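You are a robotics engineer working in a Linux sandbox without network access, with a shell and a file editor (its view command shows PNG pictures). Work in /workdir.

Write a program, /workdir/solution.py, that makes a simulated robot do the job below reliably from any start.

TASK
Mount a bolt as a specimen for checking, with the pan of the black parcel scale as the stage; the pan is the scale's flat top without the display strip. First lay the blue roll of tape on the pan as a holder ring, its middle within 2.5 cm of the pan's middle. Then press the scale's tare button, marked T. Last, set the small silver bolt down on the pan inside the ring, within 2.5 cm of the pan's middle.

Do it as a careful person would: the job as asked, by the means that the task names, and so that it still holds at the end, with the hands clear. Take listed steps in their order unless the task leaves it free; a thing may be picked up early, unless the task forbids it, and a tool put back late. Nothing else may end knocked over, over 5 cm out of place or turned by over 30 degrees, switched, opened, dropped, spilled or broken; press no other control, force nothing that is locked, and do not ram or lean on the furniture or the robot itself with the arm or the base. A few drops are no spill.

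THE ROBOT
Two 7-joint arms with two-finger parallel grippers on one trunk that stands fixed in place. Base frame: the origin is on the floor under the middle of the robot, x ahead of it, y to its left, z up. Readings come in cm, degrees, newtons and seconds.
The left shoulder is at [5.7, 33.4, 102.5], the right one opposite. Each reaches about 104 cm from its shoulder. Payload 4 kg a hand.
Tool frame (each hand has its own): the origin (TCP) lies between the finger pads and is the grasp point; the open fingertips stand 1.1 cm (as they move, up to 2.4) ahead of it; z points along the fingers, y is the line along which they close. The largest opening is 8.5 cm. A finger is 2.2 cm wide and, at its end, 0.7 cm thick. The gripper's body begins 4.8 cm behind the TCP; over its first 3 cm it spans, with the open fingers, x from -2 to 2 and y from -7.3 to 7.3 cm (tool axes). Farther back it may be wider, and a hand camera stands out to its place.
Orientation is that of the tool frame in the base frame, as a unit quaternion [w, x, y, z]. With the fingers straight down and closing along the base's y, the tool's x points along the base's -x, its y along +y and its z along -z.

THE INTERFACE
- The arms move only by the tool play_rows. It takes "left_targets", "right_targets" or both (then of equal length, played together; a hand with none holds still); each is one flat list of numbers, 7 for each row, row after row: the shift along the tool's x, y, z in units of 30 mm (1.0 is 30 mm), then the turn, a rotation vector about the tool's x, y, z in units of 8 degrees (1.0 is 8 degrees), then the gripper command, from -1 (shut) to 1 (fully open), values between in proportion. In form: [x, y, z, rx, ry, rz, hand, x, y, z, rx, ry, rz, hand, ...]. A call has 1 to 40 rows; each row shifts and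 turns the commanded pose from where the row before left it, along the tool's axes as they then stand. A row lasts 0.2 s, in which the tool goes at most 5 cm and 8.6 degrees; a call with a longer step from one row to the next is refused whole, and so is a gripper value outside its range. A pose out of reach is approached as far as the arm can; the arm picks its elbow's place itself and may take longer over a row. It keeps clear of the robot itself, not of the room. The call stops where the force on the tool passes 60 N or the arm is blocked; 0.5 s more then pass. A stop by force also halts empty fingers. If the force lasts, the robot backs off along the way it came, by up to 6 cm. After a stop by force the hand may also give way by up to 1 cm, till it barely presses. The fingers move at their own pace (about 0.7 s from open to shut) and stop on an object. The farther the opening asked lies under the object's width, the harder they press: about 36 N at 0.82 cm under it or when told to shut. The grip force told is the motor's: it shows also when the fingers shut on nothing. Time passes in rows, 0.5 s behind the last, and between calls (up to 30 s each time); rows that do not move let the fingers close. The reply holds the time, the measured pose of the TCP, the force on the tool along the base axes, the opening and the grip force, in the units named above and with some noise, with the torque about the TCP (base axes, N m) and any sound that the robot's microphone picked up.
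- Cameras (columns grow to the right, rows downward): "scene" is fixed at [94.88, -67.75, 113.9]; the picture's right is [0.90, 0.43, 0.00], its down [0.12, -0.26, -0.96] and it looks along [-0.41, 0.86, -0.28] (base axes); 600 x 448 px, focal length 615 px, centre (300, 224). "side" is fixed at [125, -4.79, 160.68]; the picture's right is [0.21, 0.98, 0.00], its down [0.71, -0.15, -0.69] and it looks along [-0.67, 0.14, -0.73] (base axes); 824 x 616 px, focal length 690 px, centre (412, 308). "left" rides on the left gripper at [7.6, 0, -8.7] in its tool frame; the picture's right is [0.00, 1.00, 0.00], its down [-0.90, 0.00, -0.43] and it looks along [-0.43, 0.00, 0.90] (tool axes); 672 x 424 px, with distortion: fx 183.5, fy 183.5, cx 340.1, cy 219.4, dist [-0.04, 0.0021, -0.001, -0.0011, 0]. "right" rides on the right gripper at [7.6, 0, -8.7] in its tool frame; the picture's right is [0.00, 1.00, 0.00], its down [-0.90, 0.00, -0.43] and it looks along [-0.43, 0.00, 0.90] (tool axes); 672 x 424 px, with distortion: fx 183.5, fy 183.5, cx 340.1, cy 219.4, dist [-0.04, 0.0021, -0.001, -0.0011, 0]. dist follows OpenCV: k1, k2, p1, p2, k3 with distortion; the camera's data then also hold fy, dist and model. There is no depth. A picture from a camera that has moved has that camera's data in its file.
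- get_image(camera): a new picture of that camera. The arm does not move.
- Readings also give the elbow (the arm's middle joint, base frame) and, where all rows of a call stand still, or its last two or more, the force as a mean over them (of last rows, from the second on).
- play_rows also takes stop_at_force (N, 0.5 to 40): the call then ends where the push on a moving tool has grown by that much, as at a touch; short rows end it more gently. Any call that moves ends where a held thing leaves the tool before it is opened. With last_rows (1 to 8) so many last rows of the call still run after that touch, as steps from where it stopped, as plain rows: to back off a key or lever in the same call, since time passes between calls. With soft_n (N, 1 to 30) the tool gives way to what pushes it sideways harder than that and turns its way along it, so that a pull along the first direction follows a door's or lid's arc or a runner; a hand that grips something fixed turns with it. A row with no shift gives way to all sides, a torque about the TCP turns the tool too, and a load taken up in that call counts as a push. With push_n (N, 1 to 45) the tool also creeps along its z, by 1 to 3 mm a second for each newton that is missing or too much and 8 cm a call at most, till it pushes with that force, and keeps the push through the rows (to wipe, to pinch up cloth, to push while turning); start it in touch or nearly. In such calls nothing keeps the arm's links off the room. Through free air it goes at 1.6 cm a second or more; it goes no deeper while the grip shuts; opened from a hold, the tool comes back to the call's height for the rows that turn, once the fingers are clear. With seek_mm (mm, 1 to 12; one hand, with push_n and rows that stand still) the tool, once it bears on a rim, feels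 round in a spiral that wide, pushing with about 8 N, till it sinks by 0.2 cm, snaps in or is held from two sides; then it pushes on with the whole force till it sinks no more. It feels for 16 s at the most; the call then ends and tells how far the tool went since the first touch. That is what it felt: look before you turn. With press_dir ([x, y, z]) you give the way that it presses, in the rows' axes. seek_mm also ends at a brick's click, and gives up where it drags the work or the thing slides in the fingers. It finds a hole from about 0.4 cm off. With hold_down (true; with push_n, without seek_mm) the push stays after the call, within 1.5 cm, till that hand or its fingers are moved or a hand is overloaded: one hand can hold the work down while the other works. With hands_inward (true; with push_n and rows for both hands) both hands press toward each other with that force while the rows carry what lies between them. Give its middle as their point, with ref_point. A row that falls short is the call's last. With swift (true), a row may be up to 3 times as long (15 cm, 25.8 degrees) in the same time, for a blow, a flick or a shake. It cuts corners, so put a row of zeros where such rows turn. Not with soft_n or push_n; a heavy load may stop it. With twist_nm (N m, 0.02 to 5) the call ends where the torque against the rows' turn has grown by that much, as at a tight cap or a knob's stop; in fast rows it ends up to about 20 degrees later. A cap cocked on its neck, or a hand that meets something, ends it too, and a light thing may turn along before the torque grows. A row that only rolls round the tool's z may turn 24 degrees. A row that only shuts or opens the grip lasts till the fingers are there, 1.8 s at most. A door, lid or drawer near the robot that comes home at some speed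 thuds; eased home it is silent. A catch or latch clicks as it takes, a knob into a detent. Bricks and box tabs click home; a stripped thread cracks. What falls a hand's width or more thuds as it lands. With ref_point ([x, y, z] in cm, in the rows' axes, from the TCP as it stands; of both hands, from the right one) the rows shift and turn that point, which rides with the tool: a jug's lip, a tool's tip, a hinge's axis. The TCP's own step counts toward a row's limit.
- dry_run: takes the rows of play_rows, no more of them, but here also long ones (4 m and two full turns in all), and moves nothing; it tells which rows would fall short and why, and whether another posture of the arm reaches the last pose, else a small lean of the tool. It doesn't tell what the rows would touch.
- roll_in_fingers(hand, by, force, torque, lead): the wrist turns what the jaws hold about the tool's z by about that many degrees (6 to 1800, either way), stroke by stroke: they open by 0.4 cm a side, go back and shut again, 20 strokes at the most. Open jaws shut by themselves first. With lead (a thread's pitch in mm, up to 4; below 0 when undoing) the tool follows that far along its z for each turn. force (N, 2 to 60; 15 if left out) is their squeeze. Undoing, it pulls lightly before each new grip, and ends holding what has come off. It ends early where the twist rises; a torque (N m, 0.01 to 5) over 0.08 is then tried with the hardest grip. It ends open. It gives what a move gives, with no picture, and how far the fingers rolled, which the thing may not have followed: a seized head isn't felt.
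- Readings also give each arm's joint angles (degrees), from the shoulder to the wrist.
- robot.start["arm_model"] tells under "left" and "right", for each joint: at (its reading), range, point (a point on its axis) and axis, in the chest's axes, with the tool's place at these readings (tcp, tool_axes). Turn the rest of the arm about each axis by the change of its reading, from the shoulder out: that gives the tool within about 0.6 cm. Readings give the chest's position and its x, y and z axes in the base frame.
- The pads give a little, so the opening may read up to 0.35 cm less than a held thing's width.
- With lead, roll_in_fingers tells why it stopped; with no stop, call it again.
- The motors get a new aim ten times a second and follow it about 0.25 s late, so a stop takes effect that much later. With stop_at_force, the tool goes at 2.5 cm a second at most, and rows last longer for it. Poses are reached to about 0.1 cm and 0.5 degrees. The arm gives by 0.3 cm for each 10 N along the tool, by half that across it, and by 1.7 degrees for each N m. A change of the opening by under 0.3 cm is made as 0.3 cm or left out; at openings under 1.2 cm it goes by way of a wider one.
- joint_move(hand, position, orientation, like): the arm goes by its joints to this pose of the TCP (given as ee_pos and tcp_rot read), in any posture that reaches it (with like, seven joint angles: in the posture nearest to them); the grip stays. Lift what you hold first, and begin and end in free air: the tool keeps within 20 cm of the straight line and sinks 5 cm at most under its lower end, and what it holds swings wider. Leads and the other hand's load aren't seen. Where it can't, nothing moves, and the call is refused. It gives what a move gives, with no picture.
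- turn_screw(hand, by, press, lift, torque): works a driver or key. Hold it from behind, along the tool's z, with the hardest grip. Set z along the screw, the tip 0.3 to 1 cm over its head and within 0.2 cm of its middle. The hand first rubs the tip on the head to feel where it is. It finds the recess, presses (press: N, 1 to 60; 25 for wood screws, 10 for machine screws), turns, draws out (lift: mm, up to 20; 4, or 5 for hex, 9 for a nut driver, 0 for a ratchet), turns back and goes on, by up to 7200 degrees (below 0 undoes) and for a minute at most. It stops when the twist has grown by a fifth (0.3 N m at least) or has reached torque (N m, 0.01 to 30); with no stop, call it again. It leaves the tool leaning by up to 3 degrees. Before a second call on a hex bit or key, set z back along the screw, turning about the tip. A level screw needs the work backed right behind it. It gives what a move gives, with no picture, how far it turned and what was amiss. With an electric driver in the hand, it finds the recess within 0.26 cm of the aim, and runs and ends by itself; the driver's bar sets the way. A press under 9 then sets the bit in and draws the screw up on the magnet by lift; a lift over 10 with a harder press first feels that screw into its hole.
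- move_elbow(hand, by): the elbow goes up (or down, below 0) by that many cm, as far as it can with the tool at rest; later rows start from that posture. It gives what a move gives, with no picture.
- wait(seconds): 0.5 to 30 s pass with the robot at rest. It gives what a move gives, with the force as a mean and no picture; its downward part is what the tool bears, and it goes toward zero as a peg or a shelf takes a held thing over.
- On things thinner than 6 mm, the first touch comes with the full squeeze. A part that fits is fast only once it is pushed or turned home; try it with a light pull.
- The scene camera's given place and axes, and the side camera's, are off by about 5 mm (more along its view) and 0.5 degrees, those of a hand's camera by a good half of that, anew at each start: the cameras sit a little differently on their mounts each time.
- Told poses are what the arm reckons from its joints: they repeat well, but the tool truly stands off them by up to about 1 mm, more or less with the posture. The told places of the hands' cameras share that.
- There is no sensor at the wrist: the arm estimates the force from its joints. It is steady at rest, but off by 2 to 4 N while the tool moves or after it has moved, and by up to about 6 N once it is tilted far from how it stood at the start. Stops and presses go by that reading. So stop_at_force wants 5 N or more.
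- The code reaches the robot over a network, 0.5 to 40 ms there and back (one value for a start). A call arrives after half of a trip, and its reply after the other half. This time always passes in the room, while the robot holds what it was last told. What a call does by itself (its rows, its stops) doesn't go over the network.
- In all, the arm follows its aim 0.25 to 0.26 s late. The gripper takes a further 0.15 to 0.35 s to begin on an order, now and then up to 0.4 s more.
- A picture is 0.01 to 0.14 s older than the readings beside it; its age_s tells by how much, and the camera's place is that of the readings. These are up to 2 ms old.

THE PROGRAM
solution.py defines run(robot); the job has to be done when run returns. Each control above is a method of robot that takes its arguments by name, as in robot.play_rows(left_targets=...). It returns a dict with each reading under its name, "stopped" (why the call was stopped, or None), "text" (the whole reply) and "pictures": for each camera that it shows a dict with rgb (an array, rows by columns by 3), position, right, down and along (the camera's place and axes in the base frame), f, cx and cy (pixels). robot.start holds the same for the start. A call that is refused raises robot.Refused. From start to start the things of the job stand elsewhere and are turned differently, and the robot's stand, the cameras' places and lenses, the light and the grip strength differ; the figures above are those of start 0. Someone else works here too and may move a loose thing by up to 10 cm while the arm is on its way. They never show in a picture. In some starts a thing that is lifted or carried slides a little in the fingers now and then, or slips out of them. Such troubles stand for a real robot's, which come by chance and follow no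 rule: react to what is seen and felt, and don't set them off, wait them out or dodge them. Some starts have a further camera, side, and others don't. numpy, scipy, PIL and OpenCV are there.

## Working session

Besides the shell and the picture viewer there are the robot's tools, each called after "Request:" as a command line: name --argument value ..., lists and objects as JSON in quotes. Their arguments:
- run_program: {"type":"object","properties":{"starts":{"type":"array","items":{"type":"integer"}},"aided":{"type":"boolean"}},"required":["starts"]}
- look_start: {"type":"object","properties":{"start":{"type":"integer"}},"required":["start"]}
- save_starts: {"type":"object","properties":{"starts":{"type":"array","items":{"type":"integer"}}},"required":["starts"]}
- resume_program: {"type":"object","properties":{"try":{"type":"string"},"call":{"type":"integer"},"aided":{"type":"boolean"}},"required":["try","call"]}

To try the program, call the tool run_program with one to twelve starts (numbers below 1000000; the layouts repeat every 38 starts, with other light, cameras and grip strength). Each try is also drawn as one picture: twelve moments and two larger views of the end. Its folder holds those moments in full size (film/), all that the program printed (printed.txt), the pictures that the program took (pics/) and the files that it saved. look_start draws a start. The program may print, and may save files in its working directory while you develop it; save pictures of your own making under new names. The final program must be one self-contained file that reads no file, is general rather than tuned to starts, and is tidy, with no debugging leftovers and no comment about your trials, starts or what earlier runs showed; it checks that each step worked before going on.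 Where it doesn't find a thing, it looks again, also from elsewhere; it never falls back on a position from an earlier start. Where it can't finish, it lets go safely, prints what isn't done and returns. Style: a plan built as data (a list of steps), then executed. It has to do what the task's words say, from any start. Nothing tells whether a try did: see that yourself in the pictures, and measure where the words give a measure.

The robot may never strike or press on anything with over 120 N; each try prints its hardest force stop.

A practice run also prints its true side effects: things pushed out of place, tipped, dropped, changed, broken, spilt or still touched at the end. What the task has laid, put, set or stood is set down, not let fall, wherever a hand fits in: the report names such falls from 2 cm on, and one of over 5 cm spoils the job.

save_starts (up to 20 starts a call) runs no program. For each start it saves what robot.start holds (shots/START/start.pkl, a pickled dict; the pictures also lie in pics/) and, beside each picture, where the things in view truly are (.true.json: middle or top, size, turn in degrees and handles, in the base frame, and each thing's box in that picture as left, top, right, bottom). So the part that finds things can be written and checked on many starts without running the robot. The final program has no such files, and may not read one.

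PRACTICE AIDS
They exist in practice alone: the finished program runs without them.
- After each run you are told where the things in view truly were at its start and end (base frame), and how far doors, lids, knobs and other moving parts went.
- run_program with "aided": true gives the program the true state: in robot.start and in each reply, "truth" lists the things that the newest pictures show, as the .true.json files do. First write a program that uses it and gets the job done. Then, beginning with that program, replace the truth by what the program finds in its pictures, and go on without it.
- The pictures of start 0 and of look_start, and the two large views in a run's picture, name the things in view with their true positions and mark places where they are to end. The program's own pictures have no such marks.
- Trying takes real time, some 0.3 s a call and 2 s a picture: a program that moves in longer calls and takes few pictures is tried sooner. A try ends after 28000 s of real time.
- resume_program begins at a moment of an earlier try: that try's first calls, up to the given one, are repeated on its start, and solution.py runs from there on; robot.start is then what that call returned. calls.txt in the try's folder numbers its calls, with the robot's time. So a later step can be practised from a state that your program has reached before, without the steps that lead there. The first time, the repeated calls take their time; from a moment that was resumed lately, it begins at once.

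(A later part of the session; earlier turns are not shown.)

```bash
cd /workdir && for s in 41 45 49; do echo "--- $s"; grep -B4 -A14 -m1 "left the tool" runs/007_start$s/log.txt | sed -E 's/ err \[array.*//; s/ J \[[^]]*\]//' | cut -c1-170; done; echo; grep -E "image|observe|put_down|touch 6" runs/007_start42/log.txt | sed -E 's/ err \[array.*//; s/ J \[[^]]*\]//' | cut -c1-150 | head -24
```

```text
--- 41
  #14 play_rows left 6 touch None t 29.9 [70.12, 22.46, 84.9] F [0.0, 0.7, -1.2] w 1.59 []
  #15 image left [('masking', [70.1, 17.8, 81.3], 0, -86.0), ('bolt', [70.0, -19.0, 81.0], 0, -90.0), ('parcel ', [75.0, -2.0, 80.9], 0, -90.0)]
    observe -> Scale pan[76.64 -2.21 81.84] 0.0 Ring[70.01 17.71 80.07] lean 0.6
carry ['[76.64 -2.21 81.84]']
  #16 play_rows left 16 touch None t 31.5 [72.18, 17.43, 87.11] F [-0.7, -0.2, -2.0] w 0.0 ['stopped in row 6 (left hand): the held thing left the tool; the commanded pos
== FAILED
== let_go
let_go []
  #17 play_rows left 1 touch None t 32.6 [72.18, 17.44, 87.13] F [0.1, -0.8, -2.0] w 1.68 []
  #18 play_rows left 2 touch None t 33.6 [72.16, 17.44, 90.01] F [-0.2, -0.5, -2.8] w 1.68 []
== lay_ring
look_at ['[71.64 12.72 80.04]', '7', '22']
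  #19 play_rows left 1 touch None t 34.3 [72.17, 17.45, 90.03] F [-0.1, -0.4, -2.7] w 1.68 []
  #20 play_rows left 4 touch None t 35.6 [60.52, 16.2, 91.46] F [-0.4, -1.1, -0.5] w 8.53 []
  #21 image left [('masking', [70.6, 16.2, 81.2], 0, -85.0), ('bolt', [70.0, -19.0, 81.0], 0, -90.0), ('parcel ', [75.0, -2.0, 80.9], 0, -90.0)]
    observe -> Scale pan[76.63 -2.03 81.83] 0.0 Ring[70.5  16.11 80.04] lean 0.0
pick_up ['Ring[70.5  16.11 80.04] lean 0.0', '[76.63 -2.03 81.83]', 'ring']
    plan_grasp -> Grasp left tilt 21 open 4.3 az -15 tcp [71.2  20.68 83.34]
  #22 play_rows left 5 touch None t 37.9 [71.29, 20.65, 86.34] F [-0.8, -0.4, 0.3] w 4.32 []
--- 45
  #11 play_rows left 2 touch None t 26.0 [61.06, 22.34, 85.44] F [0.9, -1.4, -0.9] w 1.79 []
  #12 image left [('masking', [60.2, 17.7, 82.7], 0, -86.0), ('bolt', [60.0, -19.0, 81.0], 0, -90.0), ('parcel ', [65.0, -2.0, 80.9], 0, -90.0)]
    observe -> Scale pan[67.06 -2.09 82.47] 0.7 Ring[60.45 17.49 82.12] lean 0.6
carry ['[67.06 -2.09 82.47]']
  #13 play_rows left 16 touch None t 30.1 [68.66, 2.46, 87.11] F [0.2, -1.9, -1.1] w 0.0 ['stopped in row 16 (left hand): the held thing left the tool; the commanded pose
== FAILED
== let_go
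let_go []
  #14 play_rows left 1 touch None t 31.4 [68.65, 2.46, 87.11] F [0.2, -2.0, -1.3] w 1.69 []
  #15 play_rows left 2 touch None t 32.3 [68.65, 2.49, 90.7] F [-1.5, -2.7, 0.1] w 1.69 []
== lay_ring
look_at ['[66.94 -2.1  80.67]', '7', '22']
  #16 play_rows left 4 touch None t 33.6 [56.83, 3.68, 92.03] F [-0.2, -1.8, -0.1] w 8.53 []
  #17 image left [('masking', [67.1, -1.7, 83.0], 0, -104.0), ('bolt', [60.0, -19.0, 81.0], 0, -90.0), ('parcel ', [65.0, -2.0, 80.9], 0, -90.0)]
    find_scale -> Scale pan[66.76 -1.96 81.74] 0.3
    observe -> Scale pan[66.76 -1.96 81.74] 0.3 Ring[67.03 -1.59 81.88] lean 0.4
pick_up ['Ring[67.03 -1.59 81.88] lean 0.4', '[66.76 -1.96 81.74]', 'ring']
    plan_grasp -> Grasp right tilt 15 open 4.3 az 27 tcp [68.84 -5.84 85.15]
park []
--- 49
  #11 play_rows left 2 touch None t 27.0 [70.62, 17.49, 84.66] F [0.2, 1.9, -1.5] w 1.87 []
  #12 image left [('masking', [69.9, 13.0, 82.8], 0, -90.0), ('bolt', [70.0, -24.0, 81.0], 0, -90.0), ('parcel ', [75.0, -7.0, 80.9], 0, -90.0)]
    observe -> Scale pan[76.65 -7.   81.62] 0.5 Ring[69.79 13.   81.48] lean 0.4
carry ['[76.65 -7.   81.62]']
  #13 play_rows left 17 touch None t 29.3 [73.65, 9.71, 86.01] F [-0.6, 1.0, 0.4] w 0.0 ['stopped in row 8 (left hand): the held thing left the tool; the commanded pose i
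== FAILED
== let_go
let_go []
  #14 play_rows left 1 touch None t 30.4 [73.65, 9.72, 86.0] F [-0.5, 1.1, 0.4] w 1.69 []
  #15 play_rows left 2 touch None t 31.3 [73.63, 9.67, 89.8] F [0.5, 0.2, -0.3] w 1.69 []
== lay_ring
look_at ['[72.43  5.3  79.82]', '7', '22']
  #16 play_rows left 1 touch None t 32.0 [73.68, 9.67, 89.8] F [-1.3, 0.1, 0.2] w 1.69 []
  #17 play_rows left 4 touch None t 33.3 [61.71, 9.83, 91.27] F [-0.9, 0.2, 0.5] w 8.5 []
  #18 image left [('masking', [71.5, 8.4, 81.2], 0, -93.0), ('bolt', [70.0, -24.0, 81.0], 0, -90.0), ('parcel ', [75.0, -7.0, 80.9], 0, -90.0)]
    observe -> Scale pan[76.63 -7.07 81.64] 0.1 Ring[71.44  8.4  79.82] lean 0.0
pick_up ['Ring[71.44  8.4  79.82] lean 0.0', '[76.63 -7.07 81.64]', 'ring']
    plan_grasp -> Grasp left tilt 27 open 4.3 az -21 tcp [72.5  12.92 83.12]
  #19 play_rows left 5 touch None t 35.1 [72.52, 12.98, 86.09] F [0.0, 1.4, 0.8] w 4.28 []

  #3 image left [('masking', [60.0, 13.0, 81.2], 0, -90.0), ('bolt', [60.0, -24.0, 81.0], 0, -90.0), ('parcel ', [65.0, -7.0, 80.9], 0, -90.0)]
  #4 image right [('masking', [60.0, 13.0, 81.2], 0, -90.0), ('bolt', [60.0, -24.0, 81.0], 0, -90.0), ('parcel ', [65.0, -7.0, 80.9], 0, -90.0)]
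  #6 image left [('masking', [60.0, 13.0, 81.2], 0, -90.0), ('bolt', [60.0, -24.0, 81.0], 0, -90.0), ('parcel ', [65.0, -7.0, 80.9], 0, -90.0)]
    observe -> Scale pan[66.91 -7.61 81.7 ] -0.0 Ring[60.07 12.75 80.63] lean 0.2
  #8 image left [('masking', [60.0, 13.0, 81.2], 0, -90.0), ('bolt', [60.0, -24.0, 81.0], 0, -90.0), ('parcel ', [65.0, -7.0, 80.9], 0, -90.0)]
    observe -> Scale pan[66.52 -7.7  81.71] 0.1 Ring[60.13 12.7  80.59] lean 0.4
  #12 image left [('masking', [60.3, 12.7, 82.1], 0, -86.0), ('bolt', [60.0, -24.0, 81.0], 0, -90.0), ('parcel ', [65.0, -7.0, 80.9], 0, -90.0)]
    observe -> Scale pan[66.45 -7.78 81.71] 0.2 Ring[60.44 12.37 81.39] lean 0.3
  #14 image left [('masking', [66.4, -7.5, 83.7], 0, -99.0), ('bolt', [60.0, -24.0, 81.0], 0, -90.0), ('parcel ', [65.0, -7.0, 80.9], 0, -90.0)]
    observe -> Scale pan[66.45 -7.78 81.71] 0.2 Ring[66.44 -7.79 83.  ] lean 0.6
put_down ['[66.45 -7.78 81.71]']
  #15 play_rows left 12 touch 6 t 32.4 [68.59, -3.37, 85.68] F [0.2, 1.9, 1.6] w 1.93 ['stopped in row 7 (left hand): the force on the tool changed by
  #16 play_rows left 11 touch 6 t 34.4 [68.56, -3.36, 85.68] F [0.4, 0.3, -0.4] w 1.93 ['stopped in row 8 (left hand): the force on the tool changed b
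  #21 image right [('masking', [66.4, -7.4, 83.0], 0, -99.0), ('bolt', [60.0, -24.0, 81.0], 0, -90.0), ('parcel ', [65.0, -7.0, 80.9], 0, -90.0)]
    observe -> Scale pan[66.82 -7.   81.71] -0.2 Ring[66.45 -7.42 81.71] lean 0.0
  #23 image right [('masking', [66.4, -7.4, 83.0], 0, -99.0), ('bolt', [60.0, -24.0, 81.0], 0, -90.0), ('parcel ', [65.0, -7.0, 80.9], 0, -90.0)]
    observe -> Scale pan[66.81 -6.99 81.69] -0.2 Ring[66.46 -7.41 81.71] lean 0.0
  #25 image right [('masking', [66.4, -7.4, 83.0], 0, -99.0), ('bolt', [60.0, -24.0, 81.0], 0, -90.0), ('parcel ', [65.0, -7.0, 80.9], 0, -90.0)]
    observe -> Scale pan[66.81 -6.98 81.7 ] -0.1 Ring[66.33 -7.45 81.91] lean 0.5
  #29 image right [('masking', [66.4, -7.4, 83.0], 0, -99.0), ('bolt', [60.0, -24.0, 81.0], 0, -90.0), ('parcel ', [65.0, -7.0, 80.9], 0, -90.0)]
    observe -> Scale pan[66.78 -7.   81.68] -0.2 Ring[66.42 -7.43 81.7 ] lean 0.0
  #31 image right [('masking', [66.4, -7.4, 83.0], 0, -99.0), ('bolt', [60.0, -24.0, 81.0], 0, -90.0), ('parcel ', [65.0, -7.0, 80.9], 0, -90.0)]
    observe -> Scale pan[66.81 -6.92 81.68] -0.2 Ring[66.42 -7.25 81.68] lean 0.0
  #33 image right [('masking', [66.4, -7.4, 83.0], 0, -99.0), ('bolt', [60.0, -24.0, 81.0], 0, -90.0), ('parcel ', [65.0, -7.0, 80.9], 0, -90.0)]
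```

```bash
cd /workdir && ls -la . src dev runs && cat dev/build.sh && cat src/00_head.py src/10_view.py
```

```text
.:
total 108
drwxr-xr-x 10 agent agent  4096 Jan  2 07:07 .
drwxr-xr-x 22 root  root   4096 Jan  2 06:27 ..
drwxr-xr-x  2 agent agent  4096 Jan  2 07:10 __pycache__
-rw-r--r--  1 agent agent   751 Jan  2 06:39 crops.py
drwxr-xr-x  2 agent agent  4096 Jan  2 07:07 dev
-rw-r--r--  1 agent agent   671 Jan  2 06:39 mont.py
drwxr-xr-x  2 agent agent  4096 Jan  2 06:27 pics
drwxr-xr-x 32 agent agent  4096 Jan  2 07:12 runs
drwxr-xr-x 40 agent agent  4096 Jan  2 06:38 shots
-rw-r--r--  1 agent agent 56868 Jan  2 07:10 solution.py
drwxr-xr-x  2 agent agent  4096 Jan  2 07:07 src
drwxr-xr-x  3 agent agent  4096 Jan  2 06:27 start0
-rw-r--r--  1 agent agent  1104 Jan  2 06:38 summ.py
drwxr-xr-x  2 agent agent  4096 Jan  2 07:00 v

dev:
total 76
drwxr-xr-x  2 agent agent 4096 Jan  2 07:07 .
drwxr-xr-x 10 agent agent 4096 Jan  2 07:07 ..
-rw-r--r--  1 agent agent 3214 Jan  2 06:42 base.py
-rwxr-xr-x  1 agent agent  161 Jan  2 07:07 build.sh
-rw-r--r--  1 agent agent 1047 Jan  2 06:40 e1.py
-rw-r--r--  1 agent agent 2680 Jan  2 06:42 e2.py
-rw-r--r--  1 agent agent 3667 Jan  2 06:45 e3.py
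-rw-r--r--  1 agent agent  993 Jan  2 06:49 fing.py
-rw-r--r--  1 agent agent 1268 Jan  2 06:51 ld.py
-rw-r--r--  1 agent agent  634 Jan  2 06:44 sheet.py
-rw-r--r--  1 agent agent 1409 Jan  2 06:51 t1.py
-rw-r--r--  1 agent agent 2110 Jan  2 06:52 t2.py
-rw-r--r--  1 agent agent 1351 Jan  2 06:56 t3.py
-rw-r--r--  1 agent agent  536 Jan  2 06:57 t4.py
-rw-r--r--  1 agent agent 1712 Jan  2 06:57 t5.py
-rw-r--r--  1 agent agent  998 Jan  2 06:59 t6.py
-rw-r--r--  1 agent agent  794 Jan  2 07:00 t7.py
-rw-r--r--  1 agent agent 1371 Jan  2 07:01 t8.py
-rw-r--r--  1 agent agent 2819 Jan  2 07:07 wrap.py

runs:
total 128
drwxr-xr-x 32 agent agent 4096 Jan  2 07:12 .
drwxr-xr-x 10 agent agent 4096 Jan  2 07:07 ..
drwxr-xr-x  4 agent agent 4096 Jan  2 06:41 003_start22
drwxr-xr-x  4 agent agent 4096 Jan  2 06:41 003_start4
drwxr-xr-x  4 agent agent 4096 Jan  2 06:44 004_start22
drwxr-xr-x  4 agent agent 4096 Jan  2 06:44 004_start4
drwxr-xr-x  4 agent agent 4096 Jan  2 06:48 005_start0
drwxr-xr-x  4 agent agent 4096 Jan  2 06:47 005_start1
drwxr-xr-x  4 agent agent 4096 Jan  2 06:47 005_start11
drwxr-xr-x  4 agent agent 4096 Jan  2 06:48 005_start15
drwxr-xr-x  4 agent agent 4096 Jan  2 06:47 005_start17
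drwxr-xr-x  4 agent agent 4096 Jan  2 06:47 005_start2
drwxr-xr-x  4 agent agent 4096 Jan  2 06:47 005_start21
drwxr-xr-x  4 agent agent 4096 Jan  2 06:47 005_start27
drwxr-xr-x  4 agent agent 4096 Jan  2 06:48 005_start28
drwxr-xr-x  4 agent agent 4096 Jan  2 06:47 005_start33
drwxr-xr-x  4 agent agent 4096 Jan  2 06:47 005_start37
drwxr-xr-x  4 agent agent 4096 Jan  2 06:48 005_start7
drwxr-xr-x  4 agent agent 4096 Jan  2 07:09 006_start0
drwxr-xr-x  4 agent agent 4096 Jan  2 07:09 006_start7
drwxr-xr-x  4 agent agent 4096 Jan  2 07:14 007_start38
drwxr-xr-x  4 agent agent 4096 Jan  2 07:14 007_start39
drwxr-xr-x  4 agent agent 4096 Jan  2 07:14 007_start40
drwxr-xr-x  4 agent agent 4096 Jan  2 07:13 007_start41
drwxr-xr-x  4 agent agent 4096 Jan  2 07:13 007_start42
drwxr-xr-x  4 agent agent 4096 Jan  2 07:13 007_start43
drwxr-xr-x  4 agent agent 4096 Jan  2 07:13 007_start44
drwxr-xr-x  4 agent agent 4096 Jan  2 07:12 007_start45
drwxr-xr-x  4 agent agent 4096 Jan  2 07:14 007_start46
drwxr-xr-x  4 agent agent 4096 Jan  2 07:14 007_start47
drwxr-xr-x  4 agent agent 4096 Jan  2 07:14 007_start48
drwxr-xr-x  4 agent agent 4096 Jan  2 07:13 007_start49

src:
total 76
drwxr-xr-x  2 agent agent  4096 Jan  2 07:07 .
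drwxr-xr-x 10 agent agent  4096 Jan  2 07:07 ..
-rw-r--r--  1 agent agent  1305 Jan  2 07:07 00_head.py
-rw-r--r--  1 agent agent  9465 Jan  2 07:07 10_view.py
-rw-r--r--  1 agent agent 10512 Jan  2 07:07 20_things.py
-rw-r--r--  1 agent agent  6003 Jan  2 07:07 30_bolt.py
-rw-r--r--  1 agent agent  8912 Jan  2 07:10 40_arm.py
-rw-r--r--  1 agent agent 17852 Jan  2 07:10 50_job.py
#!/bin/bash
cd /workdir; cat src/*.py > solution.py; for f in "$@"; do cat dev/$f.py >> solution.py; done; python -m py_compile solution.py && wc -l solution.py
"""Lay the tape roll on the scale's pan, tare the scale, set the bolt inside the ring.

Lengths are in cm, angles in degrees, places in the base frame.
"""
from collections import Counter
from dataclasses import dataclass, replace
from functools import cached_property
from itertools import product
from typing import Callable

import cv2
import numpy as np
from scipy import ndimage
from scipy.spatial.transform import Rotation, Slerp

UP = np.array([0.0, 0.0, 1.0])
OPEN = 8.5
PAD_HALF_WIDTH, PAD_THICKNESS, PAD_LENGTH = 1.1, 0.7, 3.7
PAD_SHOWS_AT = np.array([-0.06, 0.0, -0.2])  # the pads' rounded edges show this far from their corners
REACH_MIDDLE, REACH_HALF_SIZE = np.array([72.0, 0.0, 0.0]), (36, 54)  # the area that is searched
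WOOD_TINT = 0.2


def heading(angle):
    return np.array([np.cos(np.radians(angle)), np.sin(np.radians(angle)), 0.0])


def circle(count):
    """Level unit vectors all the way round."""
    return np.array([heading(a) for a in np.arange(count) * 360 / count])


def apart(a, b):
    """The level distance between two places."""
    return float(np.hypot(a[0] - b[0], a[1] - b[1]))


def tip_ahead(opening):
    """How far the fingertips stand ahead of the TCP; they swing on links as they close."""
    return np.sqrt(5.67 ** 2 - (opening / 2 - 0.55) ** 2) - 3.2


# ---------------------------------------------------------------- pictures

class View:
    """A picture from a hand's camera, with the pose and opening of that hand."""

    def __init__(self, picture, tcp, tool, opening, mount_error=(0.0, 0.0, 0.0)):
        self.rgb = np.asarray(picture["rgb"], np.float32)
        self.tcp, self.tool, self.opening = tcp, tool, opening
        self.position = np.asarray(picture["position"], float) + tool @ mount_error
        self.axes = np.array([picture["right"], picture["down"], picture["along"]], float)
        self.focal = np.array([picture["f"], picture.get("fy", picture["f"])], float)
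        self.centre = np.array([picture["cx"], picture["cy"]], float) - 0.5
        self.dist = np.asarray(picture.get("dist", np.zeros(5)), float)

    def pixels(self, points):
        local = (np.asarray(points, float) - self.position) @ self.axes.T
        depth = np.maximum(local[..., 2], 1e-3)
        x, y = (np.clip(local[..., i] / depth, -2.6, 2.6) for i in (0, 1))
        k1, k2, p1, p2, k3 = self.dist
        r = x * x + y * y
        radial = 1 + r * (k1 + r * (k2 + r * k3))
        bent = [x * radial + 2 * p1 * x * y + p2 * (r + 2 * x * x),
                y * radial + 2 * p2 * x * y + p1 * (r + 2 * y * y)]
        return np.stack(bent, -1) * self.focal + self.centre

    def sample(self, image, points):
        return sample(image, self.pixels(points))

    def shows(self, points):
        """The share of these points that is in the picture and not behind the gripper."""
        return float(np.mean(self.sample(self.clear, points) > 0.99))

    def grain(self, point):
        """The size of a pixel at this place."""
        return np.linalg.norm(point - self.position) / self.focal[0]

    def cover(self, points, margin=0):
        """The pixels within the hull of these points, widened by a margin."""
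        mask = np.zeros(self.rgb.shape[:2], np.uint8)
        hull = cv2.convexHull(np.round(self.pixels(points)).astype(np.int32))
        cv2.fillConvexPoly(mask, hull, 1)
        if margin:
            cv2.polylines(mask, [hull], True, 1, 2 * margin)
        return mask > 0

    @cached_property
    def clear(self):
        """1 where the picture shows the room, 0 where it shows the gripper."""
        y, z = self.opening / 2, tip_ahead(self.opening)
        pad = [(y, z), (y + PAD_THICKNESS, z), (y + 1.2, z - 1.4), (y + 1.3, z - 3.8), (y, z - 3.8)]
        links = [(y, z - 3.8), (y + 2.8, z - 4.1), (7.3, -6.6), (7.3, -9.0), (0.0, -7.0)]
        body = [(0.0, -4.8), (4.0, -4.8), (4.0, -9.0), (0.0, -9.0)]
        hidden = np.zeros(self.rgb.shape[:2], bool)
        for profile, half_width in ((pad, PAD_HALF_WIDTH), (links, 1.3), (body, 1.8)):
            for side in (-1, 1):
                corners = [(x, side * a, b) for a, b in profile for x in (-half_width, half_width)]
                hidden |= self.cover(self.tcp + np.array(corners) @ self.tool.T, 2)
        return (~hidden).astype(np.float32)

    @cached_property
    def warm(self):
        """Red over blue: high on wood, about zero on grey things, low on the tape."""
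        return self.rgb[..., 0] - self.rgb[..., 2]

    @cached_property
    def tint(self):
        """The same as a share of the brightness, so that shadows don't count."""
        return self.warm / (self.rgb[..., 0] + self.rgb[..., 2] + 10)

    @cached_property
    def grey(self):
        return self.rgb.mean(-1)


def sample(image, pixels):
    """Interpolates an image at an array of (column, row); zero outside of it."""
    grid = np.asarray(pixels, np.float32)
    values = cv2.remap(image, grid.reshape(len(grid), -1, 2), None, cv2.INTER_LINEAR)
    return values.reshape(grid.shape[:-1] + image.shape[2:])


def plane(middle, half_size, step, yaw=0.0):
    """A level grid of places round a middle."""
    a, b = (np.arange(-round(h / step), round(h / step) + 1) * step for h in half_size)
    return middle + a[:, None, None] * heading(yaw) + b[None, :, None] * heading(yaw + 90)


def correlate(image, template, method=cv2.TM_CCORR):
    """Template matching, with the result at the template's middle."""
    rows, columns = (n // 2 for n in template.shape)
    padded = cv2.copyMakeBorder(image.astype(np.float32), rows, rows, columns, columns, cv2.BORDER_CONSTANT)
    return cv2.matchTemplate(padded, template.astype(np.float32), method)


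def zone_mean(image, usable, zone):
    """The mean over a zone round each place; nan where too little of that zone is usable."""
    count = correlate(usable, zone)
    return correlate(image, zone) / np.where(count > 0.35 * zone.sum(), count, np.nan)


def peaks(score, spacing, least):
    """The local maxima, best first."""
    found = np.argwhere((score == ndimage.maximum_filter(score, spacing)) & (score > least))
    return sorted(map(tuple, found), key=lambda i: -score[i])


def fit_edges(layers, outline, guess, firmness, reaches):
    """Fits a shape to the edges in some pictures.

    layers: (view, image that rises outward across the shape's edge, mask of usable pixels).
    outline(view, values): points on the edge as that view sees it, and outward directions.
    firmness: how strongly each value is held to the guess.
    reaches: how many pixels to search across the edge, round by round.
    Returns the values, the share of the visible edge that fits and the share that is visible.
    """
    guess = np.array(guess, float)
    values, holding = guess.copy(), np.diag(np.asarray(firmness, float))
    for reach in reaches:
        slopes, misses, found, visible = [], [], [], []
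        offsets = np.arange(-reach - 2, reach + 2.1, 0.5)
        for view, image, usable in layers:
            points, outward = outline(view, values)
            at = view.pixels(points)
            across = edge_normals(view, points, outward)
            rays = at[:, None] + offsets[:, None] * across[:, None]
            rise = ndimage.gaussian_filter1d(sample(image, rays), 1.4, axis=1, order=1) * 2
            rise *= ndimage.minimum_filter1d(sample(usable, rays), 7, axis=1) > 0.99
            best = np.argmax(rise[:, 3:-3] / (1 + (offsets[3:-3] / (reach + 1)) ** 2), axis=1) + 3
            before, top, after = (rise[np.arange(len(at)), best + i] for i in (-1, 0, 1))
            between = np.clip((after - before) / np.maximum(4 * top - 2 * before - 2 * after, 1e-6), -1, 1)
            misses.append(offsets[best] + 0.5 * between)
            found.append(top > 4)
            visible.append(sample(usable, rays[:, len(offsets) // 2 + np.array([-4, 4])]).min(1) > 0.99)
            moved = [view.pixels(outline(view, values + step)[0]) for step in np.eye(len(values)) * 1e-3]
            slopes.append(np.stack([((m - at) * across).sum(1) * 1e3 for m in moved], 1))
        slopes, misses, found, visible = map(np.concatenate, (slopes, misses, found, visible))
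        step = np.zeros(len(values))
        for limit in (1.5 * reach, reach, max(0.6 * reach, 1.5)):
            weight = found * np.clip(1 - ((misses - slopes @ step) / limit) ** 2, 0, 1) ** 2
            weighted = slopes.T * weight
            step = np.linalg.solve(weighted @ slopes + holding, weighted @ misses + holding @ (guess - values))
        values = values + step
    fitting = found & visible & (np.abs(misses - slopes @ step) < 1.3)
    return values, fitting.sum() / max(visible.sum(), 1), visible.mean()


def edge_normals(view, points, outward):
    """Unit directions in the picture across an edge; outward is (along the edge, away from the shape)."""
    at = view.pixels(points)
    along, away = (view.pixels(points + 0.01 * d) - at for d in outward)
    across = along[:, ::-1] * (1, -1)
    across *= np.where((across * away).sum(1) < 0, -1, 1)[:, None]
    return across / np.maximum(np.linalg.norm(across, axis=1, keepdims=True), 1e-9)


def mount_error(views):
    """How far a hand's camera stands from its told place (tool axes), judged by the open finger pads."""
    def outline(view, error):
        x, y, z = PAD_HALF_WIDTH, view.opening / 2, tip_ahead(view.opening)
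        edges = [((x, y + 0.2, z), (x, y + PAD_THICKNESS - 0.15, z), (0, 0, 1), 6),
                 ((x - 0.3, y, z), (0.3 - x, y, z), (0, -1, 0), 8),
                 ((-x, y, z - 0.4), (-x, y, z - PAD_LENGTH + 0.4), (0, -1, 0), 10),
                 ((x, y + PAD_THICKNESS, z - 0.2), (x, y + PAD_THICKNESS, z - 0.8), (0, 1, 0), 4)]
        rows = np.array([np.array([p, np.subtract(b, a), away]) * (1, side, 1)
                         for a, b, away, count in edges for p in np.linspace(a, b, count) for side in (-1, 1)])
        points, along, away = (rows[:, i] @ view.tool.T for i in range(3))
        return view.tcp + points + view.tool @ (PAD_SHOWS_AT - error), (along, away)

    shifts = np.stack(np.meshgrid(*[np.arange(-0.9, 0.91, 0.1)] * 3), -1).reshape(-1, 3)
    contrast = np.zeros(len(shifts))
    for view in views:
        points, outward = outline(view, np.zeros(3))
        at = view.pixels(points - (shifts @ view.tool.T)[:, None])
        across = 1.5 * edge_normals(view, points, outward)
        red = np.ascontiguousarray(view.rgb[..., 0])
        contrast += np.clip(sample(red, at + across) - sample(red, at - across), -60, 60).sum(1)
    layers = [(v, np.ascontiguousarray(v.rgb[..., 0]), np.ones_like(v.grey)) for v in views]
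    error, share, _ = fit_edges(layers, outline, shifts[np.argmax(contrast)], [1, 1, 1], (2, 2))
    return error if share > 0.4 else np.zeros(3)
```

```bash
cd /workdir && cat src/20_things.py src/30_bolt.py
```

```text
# ---------------------------------------------------------------- the ring

@dataclass
class Ring:
    """The roll of tape, given by the middle of its top face and that face's slopes."""
    top: np.ndarray
    slope: np.ndarray

    OUTER, CORE, HOLE, HEIGHT = 5.6, 4.1, 3.8, 2.5

    @property
    def axes(self):
        return Rotation.from_rotvec([self.slope[1], -self.slope[0], 0]).as_matrix()

    @property
    def place(self):
        return self.top - self.HEIGHT * self.axes[:, 2]

    @property
    def lean(self):
        return float(np.degrees(np.hypot(*self.slope)))

    def is_like(self, other):
        return np.linalg.norm(self.top - other.top) < 0.6 and np.hypot(*(self.slope - other.slope)) < 0.1

    def rim(self, radius, down=0.0):
        return self.top + (circle(48) * radius - down * UP) @ self.axes.T

    def hides(self, view):
        """The pixels that show the roll."""
        body = view.cover(np.vstack([self.rim(self.OUTER), self.rim(self.OUTER, self.HEIGHT)]), 2)
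        hole = view.cover(self.rim(self.HOLE - 0.2)) & view.cover(self.rim(self.HOLE - 0.2, self.HEIGHT))
        return body & ~hole

    def depth(self, points):
        """How deep these points lie in the roll; below zero outside of it."""
        local = (points - self.top) @ self.axes
        radius = np.hypot(local[:, 0], local[:, 1])
        return np.minimum.reduce([self.OUTER - radius, radius - self.HOLE, -local[:, 2]])


def fit_ring(views, guess, scale=None, reaches=(6, 3, 2, 2)):
    """Fits the edges of the blue top face. Given the scale, a roll that lies flat is set on the pan or the table."""
    def outline(view, values):
        ring = Ring(values[:3], values[3:])
        spokes = circle(48) @ ring.axes.T
        sight = view.position - guess.top
        beyond = spokes[circle(48) @ sight - Ring.OUTER < 0.1 * sight[2]]  # where its own wall isn't seen
        away = np.vstack([-spokes, beyond])
        points = ring.top + np.vstack([spokes * Ring.CORE, beyond * Ring.OUTER])
        return points, (np.cross(ring.axes[:, 2], away), away)

    layers = [(v, v.warm, v.clear) for v in views]
    values, share, visible = fit_edges(layers, outline, [*guess.top, *guess.slope], [1, 1, 2, 100, 100], reaches)
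    if share < 0.7 or visible < 0.35 / len(views):
        return None
    ring = Ring(values[:3], values[3:])
    if scale and ring.lean < 7:
        sight = ring.top - views[0].position
        top = ring.top + sight * (scale.level_at(ring.top) - ring.place[2]) / sight[2]
        flat, flat_share, _ = fit_edges(layers, outline, [*top, 0, 0], [1, 1, 1e7, 1e9, 1e9], (2, 2))
        if flat_share > share - 0.1:
            return Ring(flat[:3], np.zeros(2))
    return ring


def find_ring(views, scale):
    """Searches the whole table for a blue ring."""
    step = 0.4
    radius = np.linalg.norm(plane(np.zeros(3), (7.2, 7.2), step), axis=-1)
    zones = [(4.3 < radius) & (radius < 5.4), radius < 3.2, (6.2 < radius) & (radius < 7.2)]
    candidates = []
    for view in views:
        for level in (scale.table, scale.top[2]):
            grid = plane(REACH_MIDDLE + (level + Ring.HEIGHT) * UP, REACH_HALF_SIZE, step)
            usable = view.sample(view.clear, grid)
            blue = np.clip(-view.sample(view.warm, grid) / 50, 0, 1) * usable
            band, hole, around = (zone_mean(blue, usable, zone) for zone in zones)
            score = np.nan_to_num(band - hole - 0.5 * around, nan=-1)
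            candidates += [(score[i], grid[i]) for i in peaks(score, 9, 0.2)[:2]]
    for _, top in sorted(candidates, key=lambda c: -c[0])[:6]:
        ring = fit_ring(views, Ring(top, np.zeros(2)), scale, (9, 6, 4, 3, 2, 2))
        if ring:
            return ring
    return None


# ---------------------------------------------------------------- the scale

@dataclass
class Scale:
    """The scale, given by the middle of its top and the heading from its display to its far end."""
    top: np.ndarray
    yaw: float

    HALF_LENGTH, HALF_WIDTH, CORNER, RIM, HEIGHT = 10.95, 8.45, 2.0, 0.3, 1.8
    STRIP, BUTTON_HEIGHT = 3.6, 0.3
    DISPLAY_AT, DISPLAY_HALF_SIZE = -8.6, (1.25, 3.1)
    LOGO_AT, LOGO_HALF_SIZE = 9.1, (0.6, 2.3)

    def at(self, along, across=0.0):
        return self.top + along * heading(self.yaw) + across * heading(self.yaw + 90)

    @property
    def pan(self):
        return self.at(self.STRIP / 2)

    @property
    def table(self):
        return self.top[2] - self.HEIGHT

    def inside(self, points):
        """How far within the outline these points lie, seen from above; below zero outside of it."""
        local = np.abs((points - self.top) @ np.array([heading(self.yaw), heading(self.yaw + 90)]).T)
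        beyond = local - (self.HALF_LENGTH - self.CORNER, self.HALF_WIDTH - self.CORNER)
        return self.CORNER - np.linalg.norm(np.maximum(beyond, 0), axis=-1) - np.minimum(beyond.max(-1), 0)

    def level_at(self, place):
        return self.top[2] if self.inside(place) > 0 else self.table

    def depth(self, points):
        return np.minimum(self.inside(points), self.top[2] - points[:, 2])

    def edge(self):
        """Points round the top's outline, and the outward direction at each."""
        long, wide = self.HALF_LENGTH - self.CORNER, self.HALF_WIDTH - self.CORNER
        corners = [self.at(long, -wide), self.at(long, wide), self.at(-long, wide), self.at(-long, -wide)]
        pairs = []
        for k in range(4):
            end = corners[(k + 1) % 4]
            pairs += [(p, heading(self.yaw + 90 * k)) for p in np.linspace(corners[k], end, 14)]
            pairs += [(end, heading(self.yaw + 90 * k + turn)) for turn in (22.5, 45, 67.5)]
        points, away = map(np.array, zip(*pairs))
        return points + self.CORNER * away, away


def fit_scale(views, guess, ring=None, reaches=(5, 3, 2), height_firmness=1.0):
    """Fits the scale's outline against the table."""
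    sides = guess.edge()

    def outline(view, values):
        points, away = Scale(values[:3], values[3]).edge()
        facing = ((view.position - sides[0]) * sides[1]).sum(1) > 0
        return points - Scale.RIM * UP * facing[:, None], (np.cross(UP, away), away)

    layers = [(v, v.warm, v.clear * ~ring.hides(v) if ring else v.clear) for v in views]
    values, share, visible = fit_edges(layers, outline, [*guess.top, guess.yaw], [5, 5, height_firmness, 1], reaches)
    return Scale(values[:3], values[3]) if share > 0.7 and visible > 0.3 / len(views) else None


def table_height(views):
    """The level at which the pictures from two places agree best."""
    def agreement(height):
        grid = plane(REACH_MIDDLE + height * UP, REACH_HALF_SIZE, 0.8)
        both = np.all([v.sample(v.clear, grid) > 0.99 for v in views], axis=0)
        first, second = (v.sample(v.tint, grid) for v in views)
        first, second = ((image - cv2.blur(image, (15, 15)))[both] for image in (first, second))
        return first @ second / (np.linalg.norm(first) * np.linalg.norm(second) + 1e-6)

    return max(np.arange(60.0, 98.0, 0.5), key=agreement)


def find_scale(views, table, ring=None):
    """Searches the whole table for the scale's shape, in any heading, and for its display."""
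    step = 0.6
    grid = plane(REACH_MIDDLE + (table + Scale.HEIGHT) * UP, REACH_HALF_SIZE, step)
    usable = sum(v.sample(v.clear, grid) for v in views)
    wood = sum(v.sample(v.clear * (v.tint > WOOD_TINT), grid) for v in views)
    patch = plane(np.zeros(3), (15, 15), step)
    candidates = []
    for yaw in np.arange(0.0, 180.0, 6.0):
        inside = Scale(np.zeros(3), yaw).inside(patch)
        within, around = (zone_mean(wood, usable, (low < inside) & (inside < high)) for low, high in ((0.3, 4), (-2.5, -0.5)))
        score = np.nan_to_num(around - within, nan=-1)
        candidates += [(score[i], grid[i], yaw) for i in peaks(score, 9, 0.45)[:1]]
    for _, top, yaw in sorted(candidates, key=lambda c: -c[0])[:6]:
        fitted = fit_scale(views, Scale(top, yaw), ring, (8, 5, 3, 2, 2))
        if fitted:
            either_way = [fitted, Scale(fitted.top, fitted.yaw - 180)]
            contrasts = [max(display_contrast(v, s) for v in views) for s in either_way]
            if max(contrasts) > 15:
                return either_way[np.argmax(contrasts)]
    return None


def display_patch(view, scale, margin):
    """The display as seen from straight above, 0.1 cm a pixel, or None if it isn't all in view."""
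    grid = plane(scale.at(Scale.DISPLAY_AT), np.add(Scale.DISPLAY_HALF_SIZE, margin), 0.1, scale.yaw)
    return view.sample(view.grey, grid) if view.sample(view.clear, grid).min() > 0.99 else None


def display_contrast(view, scale):
    """How much lighter the display's ends and long sides are than the casing beside them."""
    patch = display_patch(view, scale, 0.6)
    if patch is None:
        return 0.0
    return min(np.median(side[9:12, 12:-12]) - np.median(side[:3, 12:-12]) for side in (patch, patch[::-1], patch.T, patch.T[::-1]))


def reading_width(view, scale):
    """How wide the writing on the display is, or None if it can't be made out."""
    patch = display_patch(view, scale, -0.25)
    if patch is None:
        return None
    paper = ndimage.grey_closing(patch, size=(1, 17), mode="nearest")
    ink = np.sort(1 - patch / np.maximum(paper, 1), axis=0)[-8:].mean(0)
    if ink.max() < 0.15:
        return None
    return 0.1 * np.ptp(np.flatnonzero(ink > 0.5 * ink.max()))


def find_button(view, scale):
    """The top of the button that is marked T, looked for all along the display strip."""
    step = 0.06
    grid = plane(scale.at(Scale.DISPLAY_AT) + Scale.BUTTON_HEIGHT * UP, (1.6, Scale.HALF_WIDTH - 0.8), step, scale.yaw)
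    along, across, _ = np.moveaxis(plane(np.zeros(3), (0.6, 0.6), step), -1, 0)
    letter = (np.abs(along) < 0.45) & (np.abs(across) < np.where(along > 0.27, 0.38, 0.1))
    blur = 0.8 * view.grain(scale.at(Scale.DISPLAY_AT)) / step
    template = cv2.GaussianBlur(letter.astype(np.float32), (0, 0), blur)
    picture = view.sample(view.grey, grid)
    match = correlate(picture, template, cv2.TM_CCOEFF_NORMED)
    brightness = correlate(picture, template, cv2.TM_CCOEFF) / (template.size * template.var())
    beside_display = np.abs((grid - scale.top) @ heading(scale.yaw + 90)) > Scale.DISPLAY_HALF_SIZE[1] + 1
    match *= beside_display & (brightness > 30) & (view.sample(view.clear, grid) > 0.99)
    best = np.unravel_index(np.argmax(match), match.shape)
    return grid[best] if match[best] > 0.75 else None


# ---------------------------------------------------------------- the bolt

@dataclass
class Bolt:
    """The bolt, given by the place under its middle. It stands on its head, or lies toward a heading."""
    place: np.ndarray
    lying: float = None

    LENGTH, HEAD_LENGTH, HEAD_RADIUS, SHAFT_RADIUS = 2.0, 0.4, 0.55, 0.3

    def is_like(self, other):
        if self.lying is None or other.lying is None:
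            same_way = self.lying is other.lying
        else:
            same_way = abs(heading(self.lying) @ heading(other.lying)) > 0.95
        return same_way and np.linalg.norm(self.place - other.place) < 0.6

    def parts(self):
        """Points round the head and round the shaft."""
        start, axes = self.place, np.eye(3)
        if self.lying is not None:
            start = self.place - heading(self.lying) * self.LENGTH / 2 + self.HEAD_RADIUS * UP
            axes = Rotation.from_euler("yz", [97, self.lying], degrees=True).as_matrix()
        return [start + np.vstack([circle(12) * radius + end * UP for end in ends]) @ axes.T
                for radius, ends in ((self.HEAD_RADIUS, (0, self.HEAD_LENGTH)),
                                     (self.SHAFT_RADIUS, (self.HEAD_LENGTH, self.LENGTH)))]

    def depth(self, points):
        radius, height = (self.HEAD_RADIUS, self.LENGTH) if self.lying is None else (1.1, 1.1)
        offset = points - self.place
        return np.minimum(radius - np.hypot(offset[:, 0], offset[:, 1]), height - offset[:, 2])

    def silhouette(self, view, half_size, step):
        """What a view shows of the bolt, laid on a level grid round its place."""
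        middle = round(half_size / step)
        image = np.zeros((2 * middle + 1,) * 2, np.uint8)
        for points in self.parts():
            sight = points - view.position
            shadow = view.position + sight * (self.place[2] - view.position[2]) / sight[:, 2:]
            cells = (shadow - self.place)[:, 1::-1] / step + middle
            cv2.fillConvexPoly(image, cv2.convexHull(np.round(16 * cells).astype(np.int32)), 1, shift=4)
        return cv2.GaussianBlur(image.astype(np.float32), (0, 0), view.grain(self.place) / step)


@dataclass
class Surface:
    """The table or the pan in one view: the pixels where it should show, and those that have its colour."""
    view: View
    level: float
    expected: np.ndarray
    plain: np.ndarray

    def oddness(self, grid, step):
        """How much each place differs from the plain surface round it (0 to 1), and where that can be told."""
        colours = self.view.sample(self.view.rgb, grid)
        at_edge = np.clip(self.view.pixels(grid), 0, np.subtract(self.expected.shape[::-1], 1))
        usable = sample(np.float32(self.expected), at_edge) > 0.99
        plain = self.view.sample(np.float32(self.plain), grid) > 0.99
        chequer = 255 * (np.indices(usable.shape).sum(0) % 2)  # as much light as dark: no pull on the median
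        filled = np.where((usable & plain)[..., None], colours, chequer[..., None]).astype(np.uint8)
        ground = cv2.medianBlur(filled, 2 * round(1.7 / step) + 1).astype(np.float32)
        tint, ground_tint = ((c[..., 0] - c[..., 2]) / (c[..., 0] + c[..., 2] + 40) for c in (colours, ground))
        odd = np.hypot((tint - ground_tint) / 0.5, (colours - ground).mean(-1) / (ground.mean(-1) + 15))
        odd += cv2.dilate(plain.astype(np.uint8), np.ones((15, 15))) == 0
        return np.clip(1.15 * odd - 0.15, 0, 1) * usable, usable.astype(np.float32)


def surfaces(view, scale, ring):
    free = (view.clear > 0) & ~ring.hides(view) if ring else view.clear > 0
    rim, away = scale.edge()
    table = free & ~view.cover(np.vstack([rim, rim - Scale.HEIGHT * UP]), 2)
    pan = free & view.cover(rim - 0.5 * away)
    for along, half_size in ((Scale.DISPLAY_AT, (1.4, Scale.HALF_WIDTH)), (Scale.LOGO_AT, Scale.LOGO_HALF_SIZE)):
        pan &= ~view.cover(plane(scale.at(along), half_size, 0.2, scale.yaw).reshape(-1, 3), 2)
    return [Surface(view, scale.table, table, view.tint > WOOD_TINT), Surface(view, scale.top[2], pan, pan)]


def fit_bolt(surface, near):
    """The pose whose silhouette best explains the speck near this place, and how well it does."""
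    step, half_size = 0.08, 3.6
    grid = plane(near, (5.0, 5.0), step)
    odd, usable = surface.oddness(grid, step)
    clutter = odd ** 2 + 0.015 * (1 - usable)
    best_score, best = 0.0, None
    for lying in [None, *np.arange(0.0, 360.0, 15.0)]:
        shape = Bolt(near, lying).silhouette(surface.view, half_size, step)
        surroundings = ndimage.distance_transform_edt(shape < 0.2) < 1.2 / step
        expected = np.maximum(correlate(usable, shape ** 2), 0.8 * (shape ** 2).sum())
        present = np.maximum(correlate(clutter, surroundings), 0.4 * expected)
        score = correlate(odd, shape) / np.sqrt(expected * present) * (np.linalg.norm(grid - near, axis=-1) < 2.2)
        if score.max() > best_score:
            best_score, best = score.max(), Bolt(grid[np.unravel_index(np.argmax(score), score.shape)], lying)
    return best_score, best


def find_bolt(views, scale, ring, middle=REACH_MIDDLE, half_size=REACH_HALF_SIZE):
    """Searches an area of the table and the pan for the speck that is most like the bolt."""
    step = 0.2
    radius = np.linalg.norm(plane(np.zeros(3), (2.6, 2.6), step), axis=-1)
    fits = []
    for surface in (s for view in views for s in surfaces(view, scale, ring)):
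        grid = plane(np.array([*middle[:2], surface.level]), half_size, step)
        odd, usable = surface.oddness(grid, step)
        spot, around = radius < 0.55, (1.6 < radius) & (radius < 2.6)
        speck = correlate(odd, spot) / spot.sum() - 2 * np.nan_to_num(zone_mean(odd, usable, around), nan=0.1)
        speck *= surface.view.sample(surface.view.clear, grid)
        fits += [fit_bolt(surface, grid[i]) for i in peaks(speck, 15, 0.15)[:4]]
    score, bolt = max(fits, key=lambda fit: fit[0], default=(0.0, None))
    return bolt if score > 0.86 else None
```

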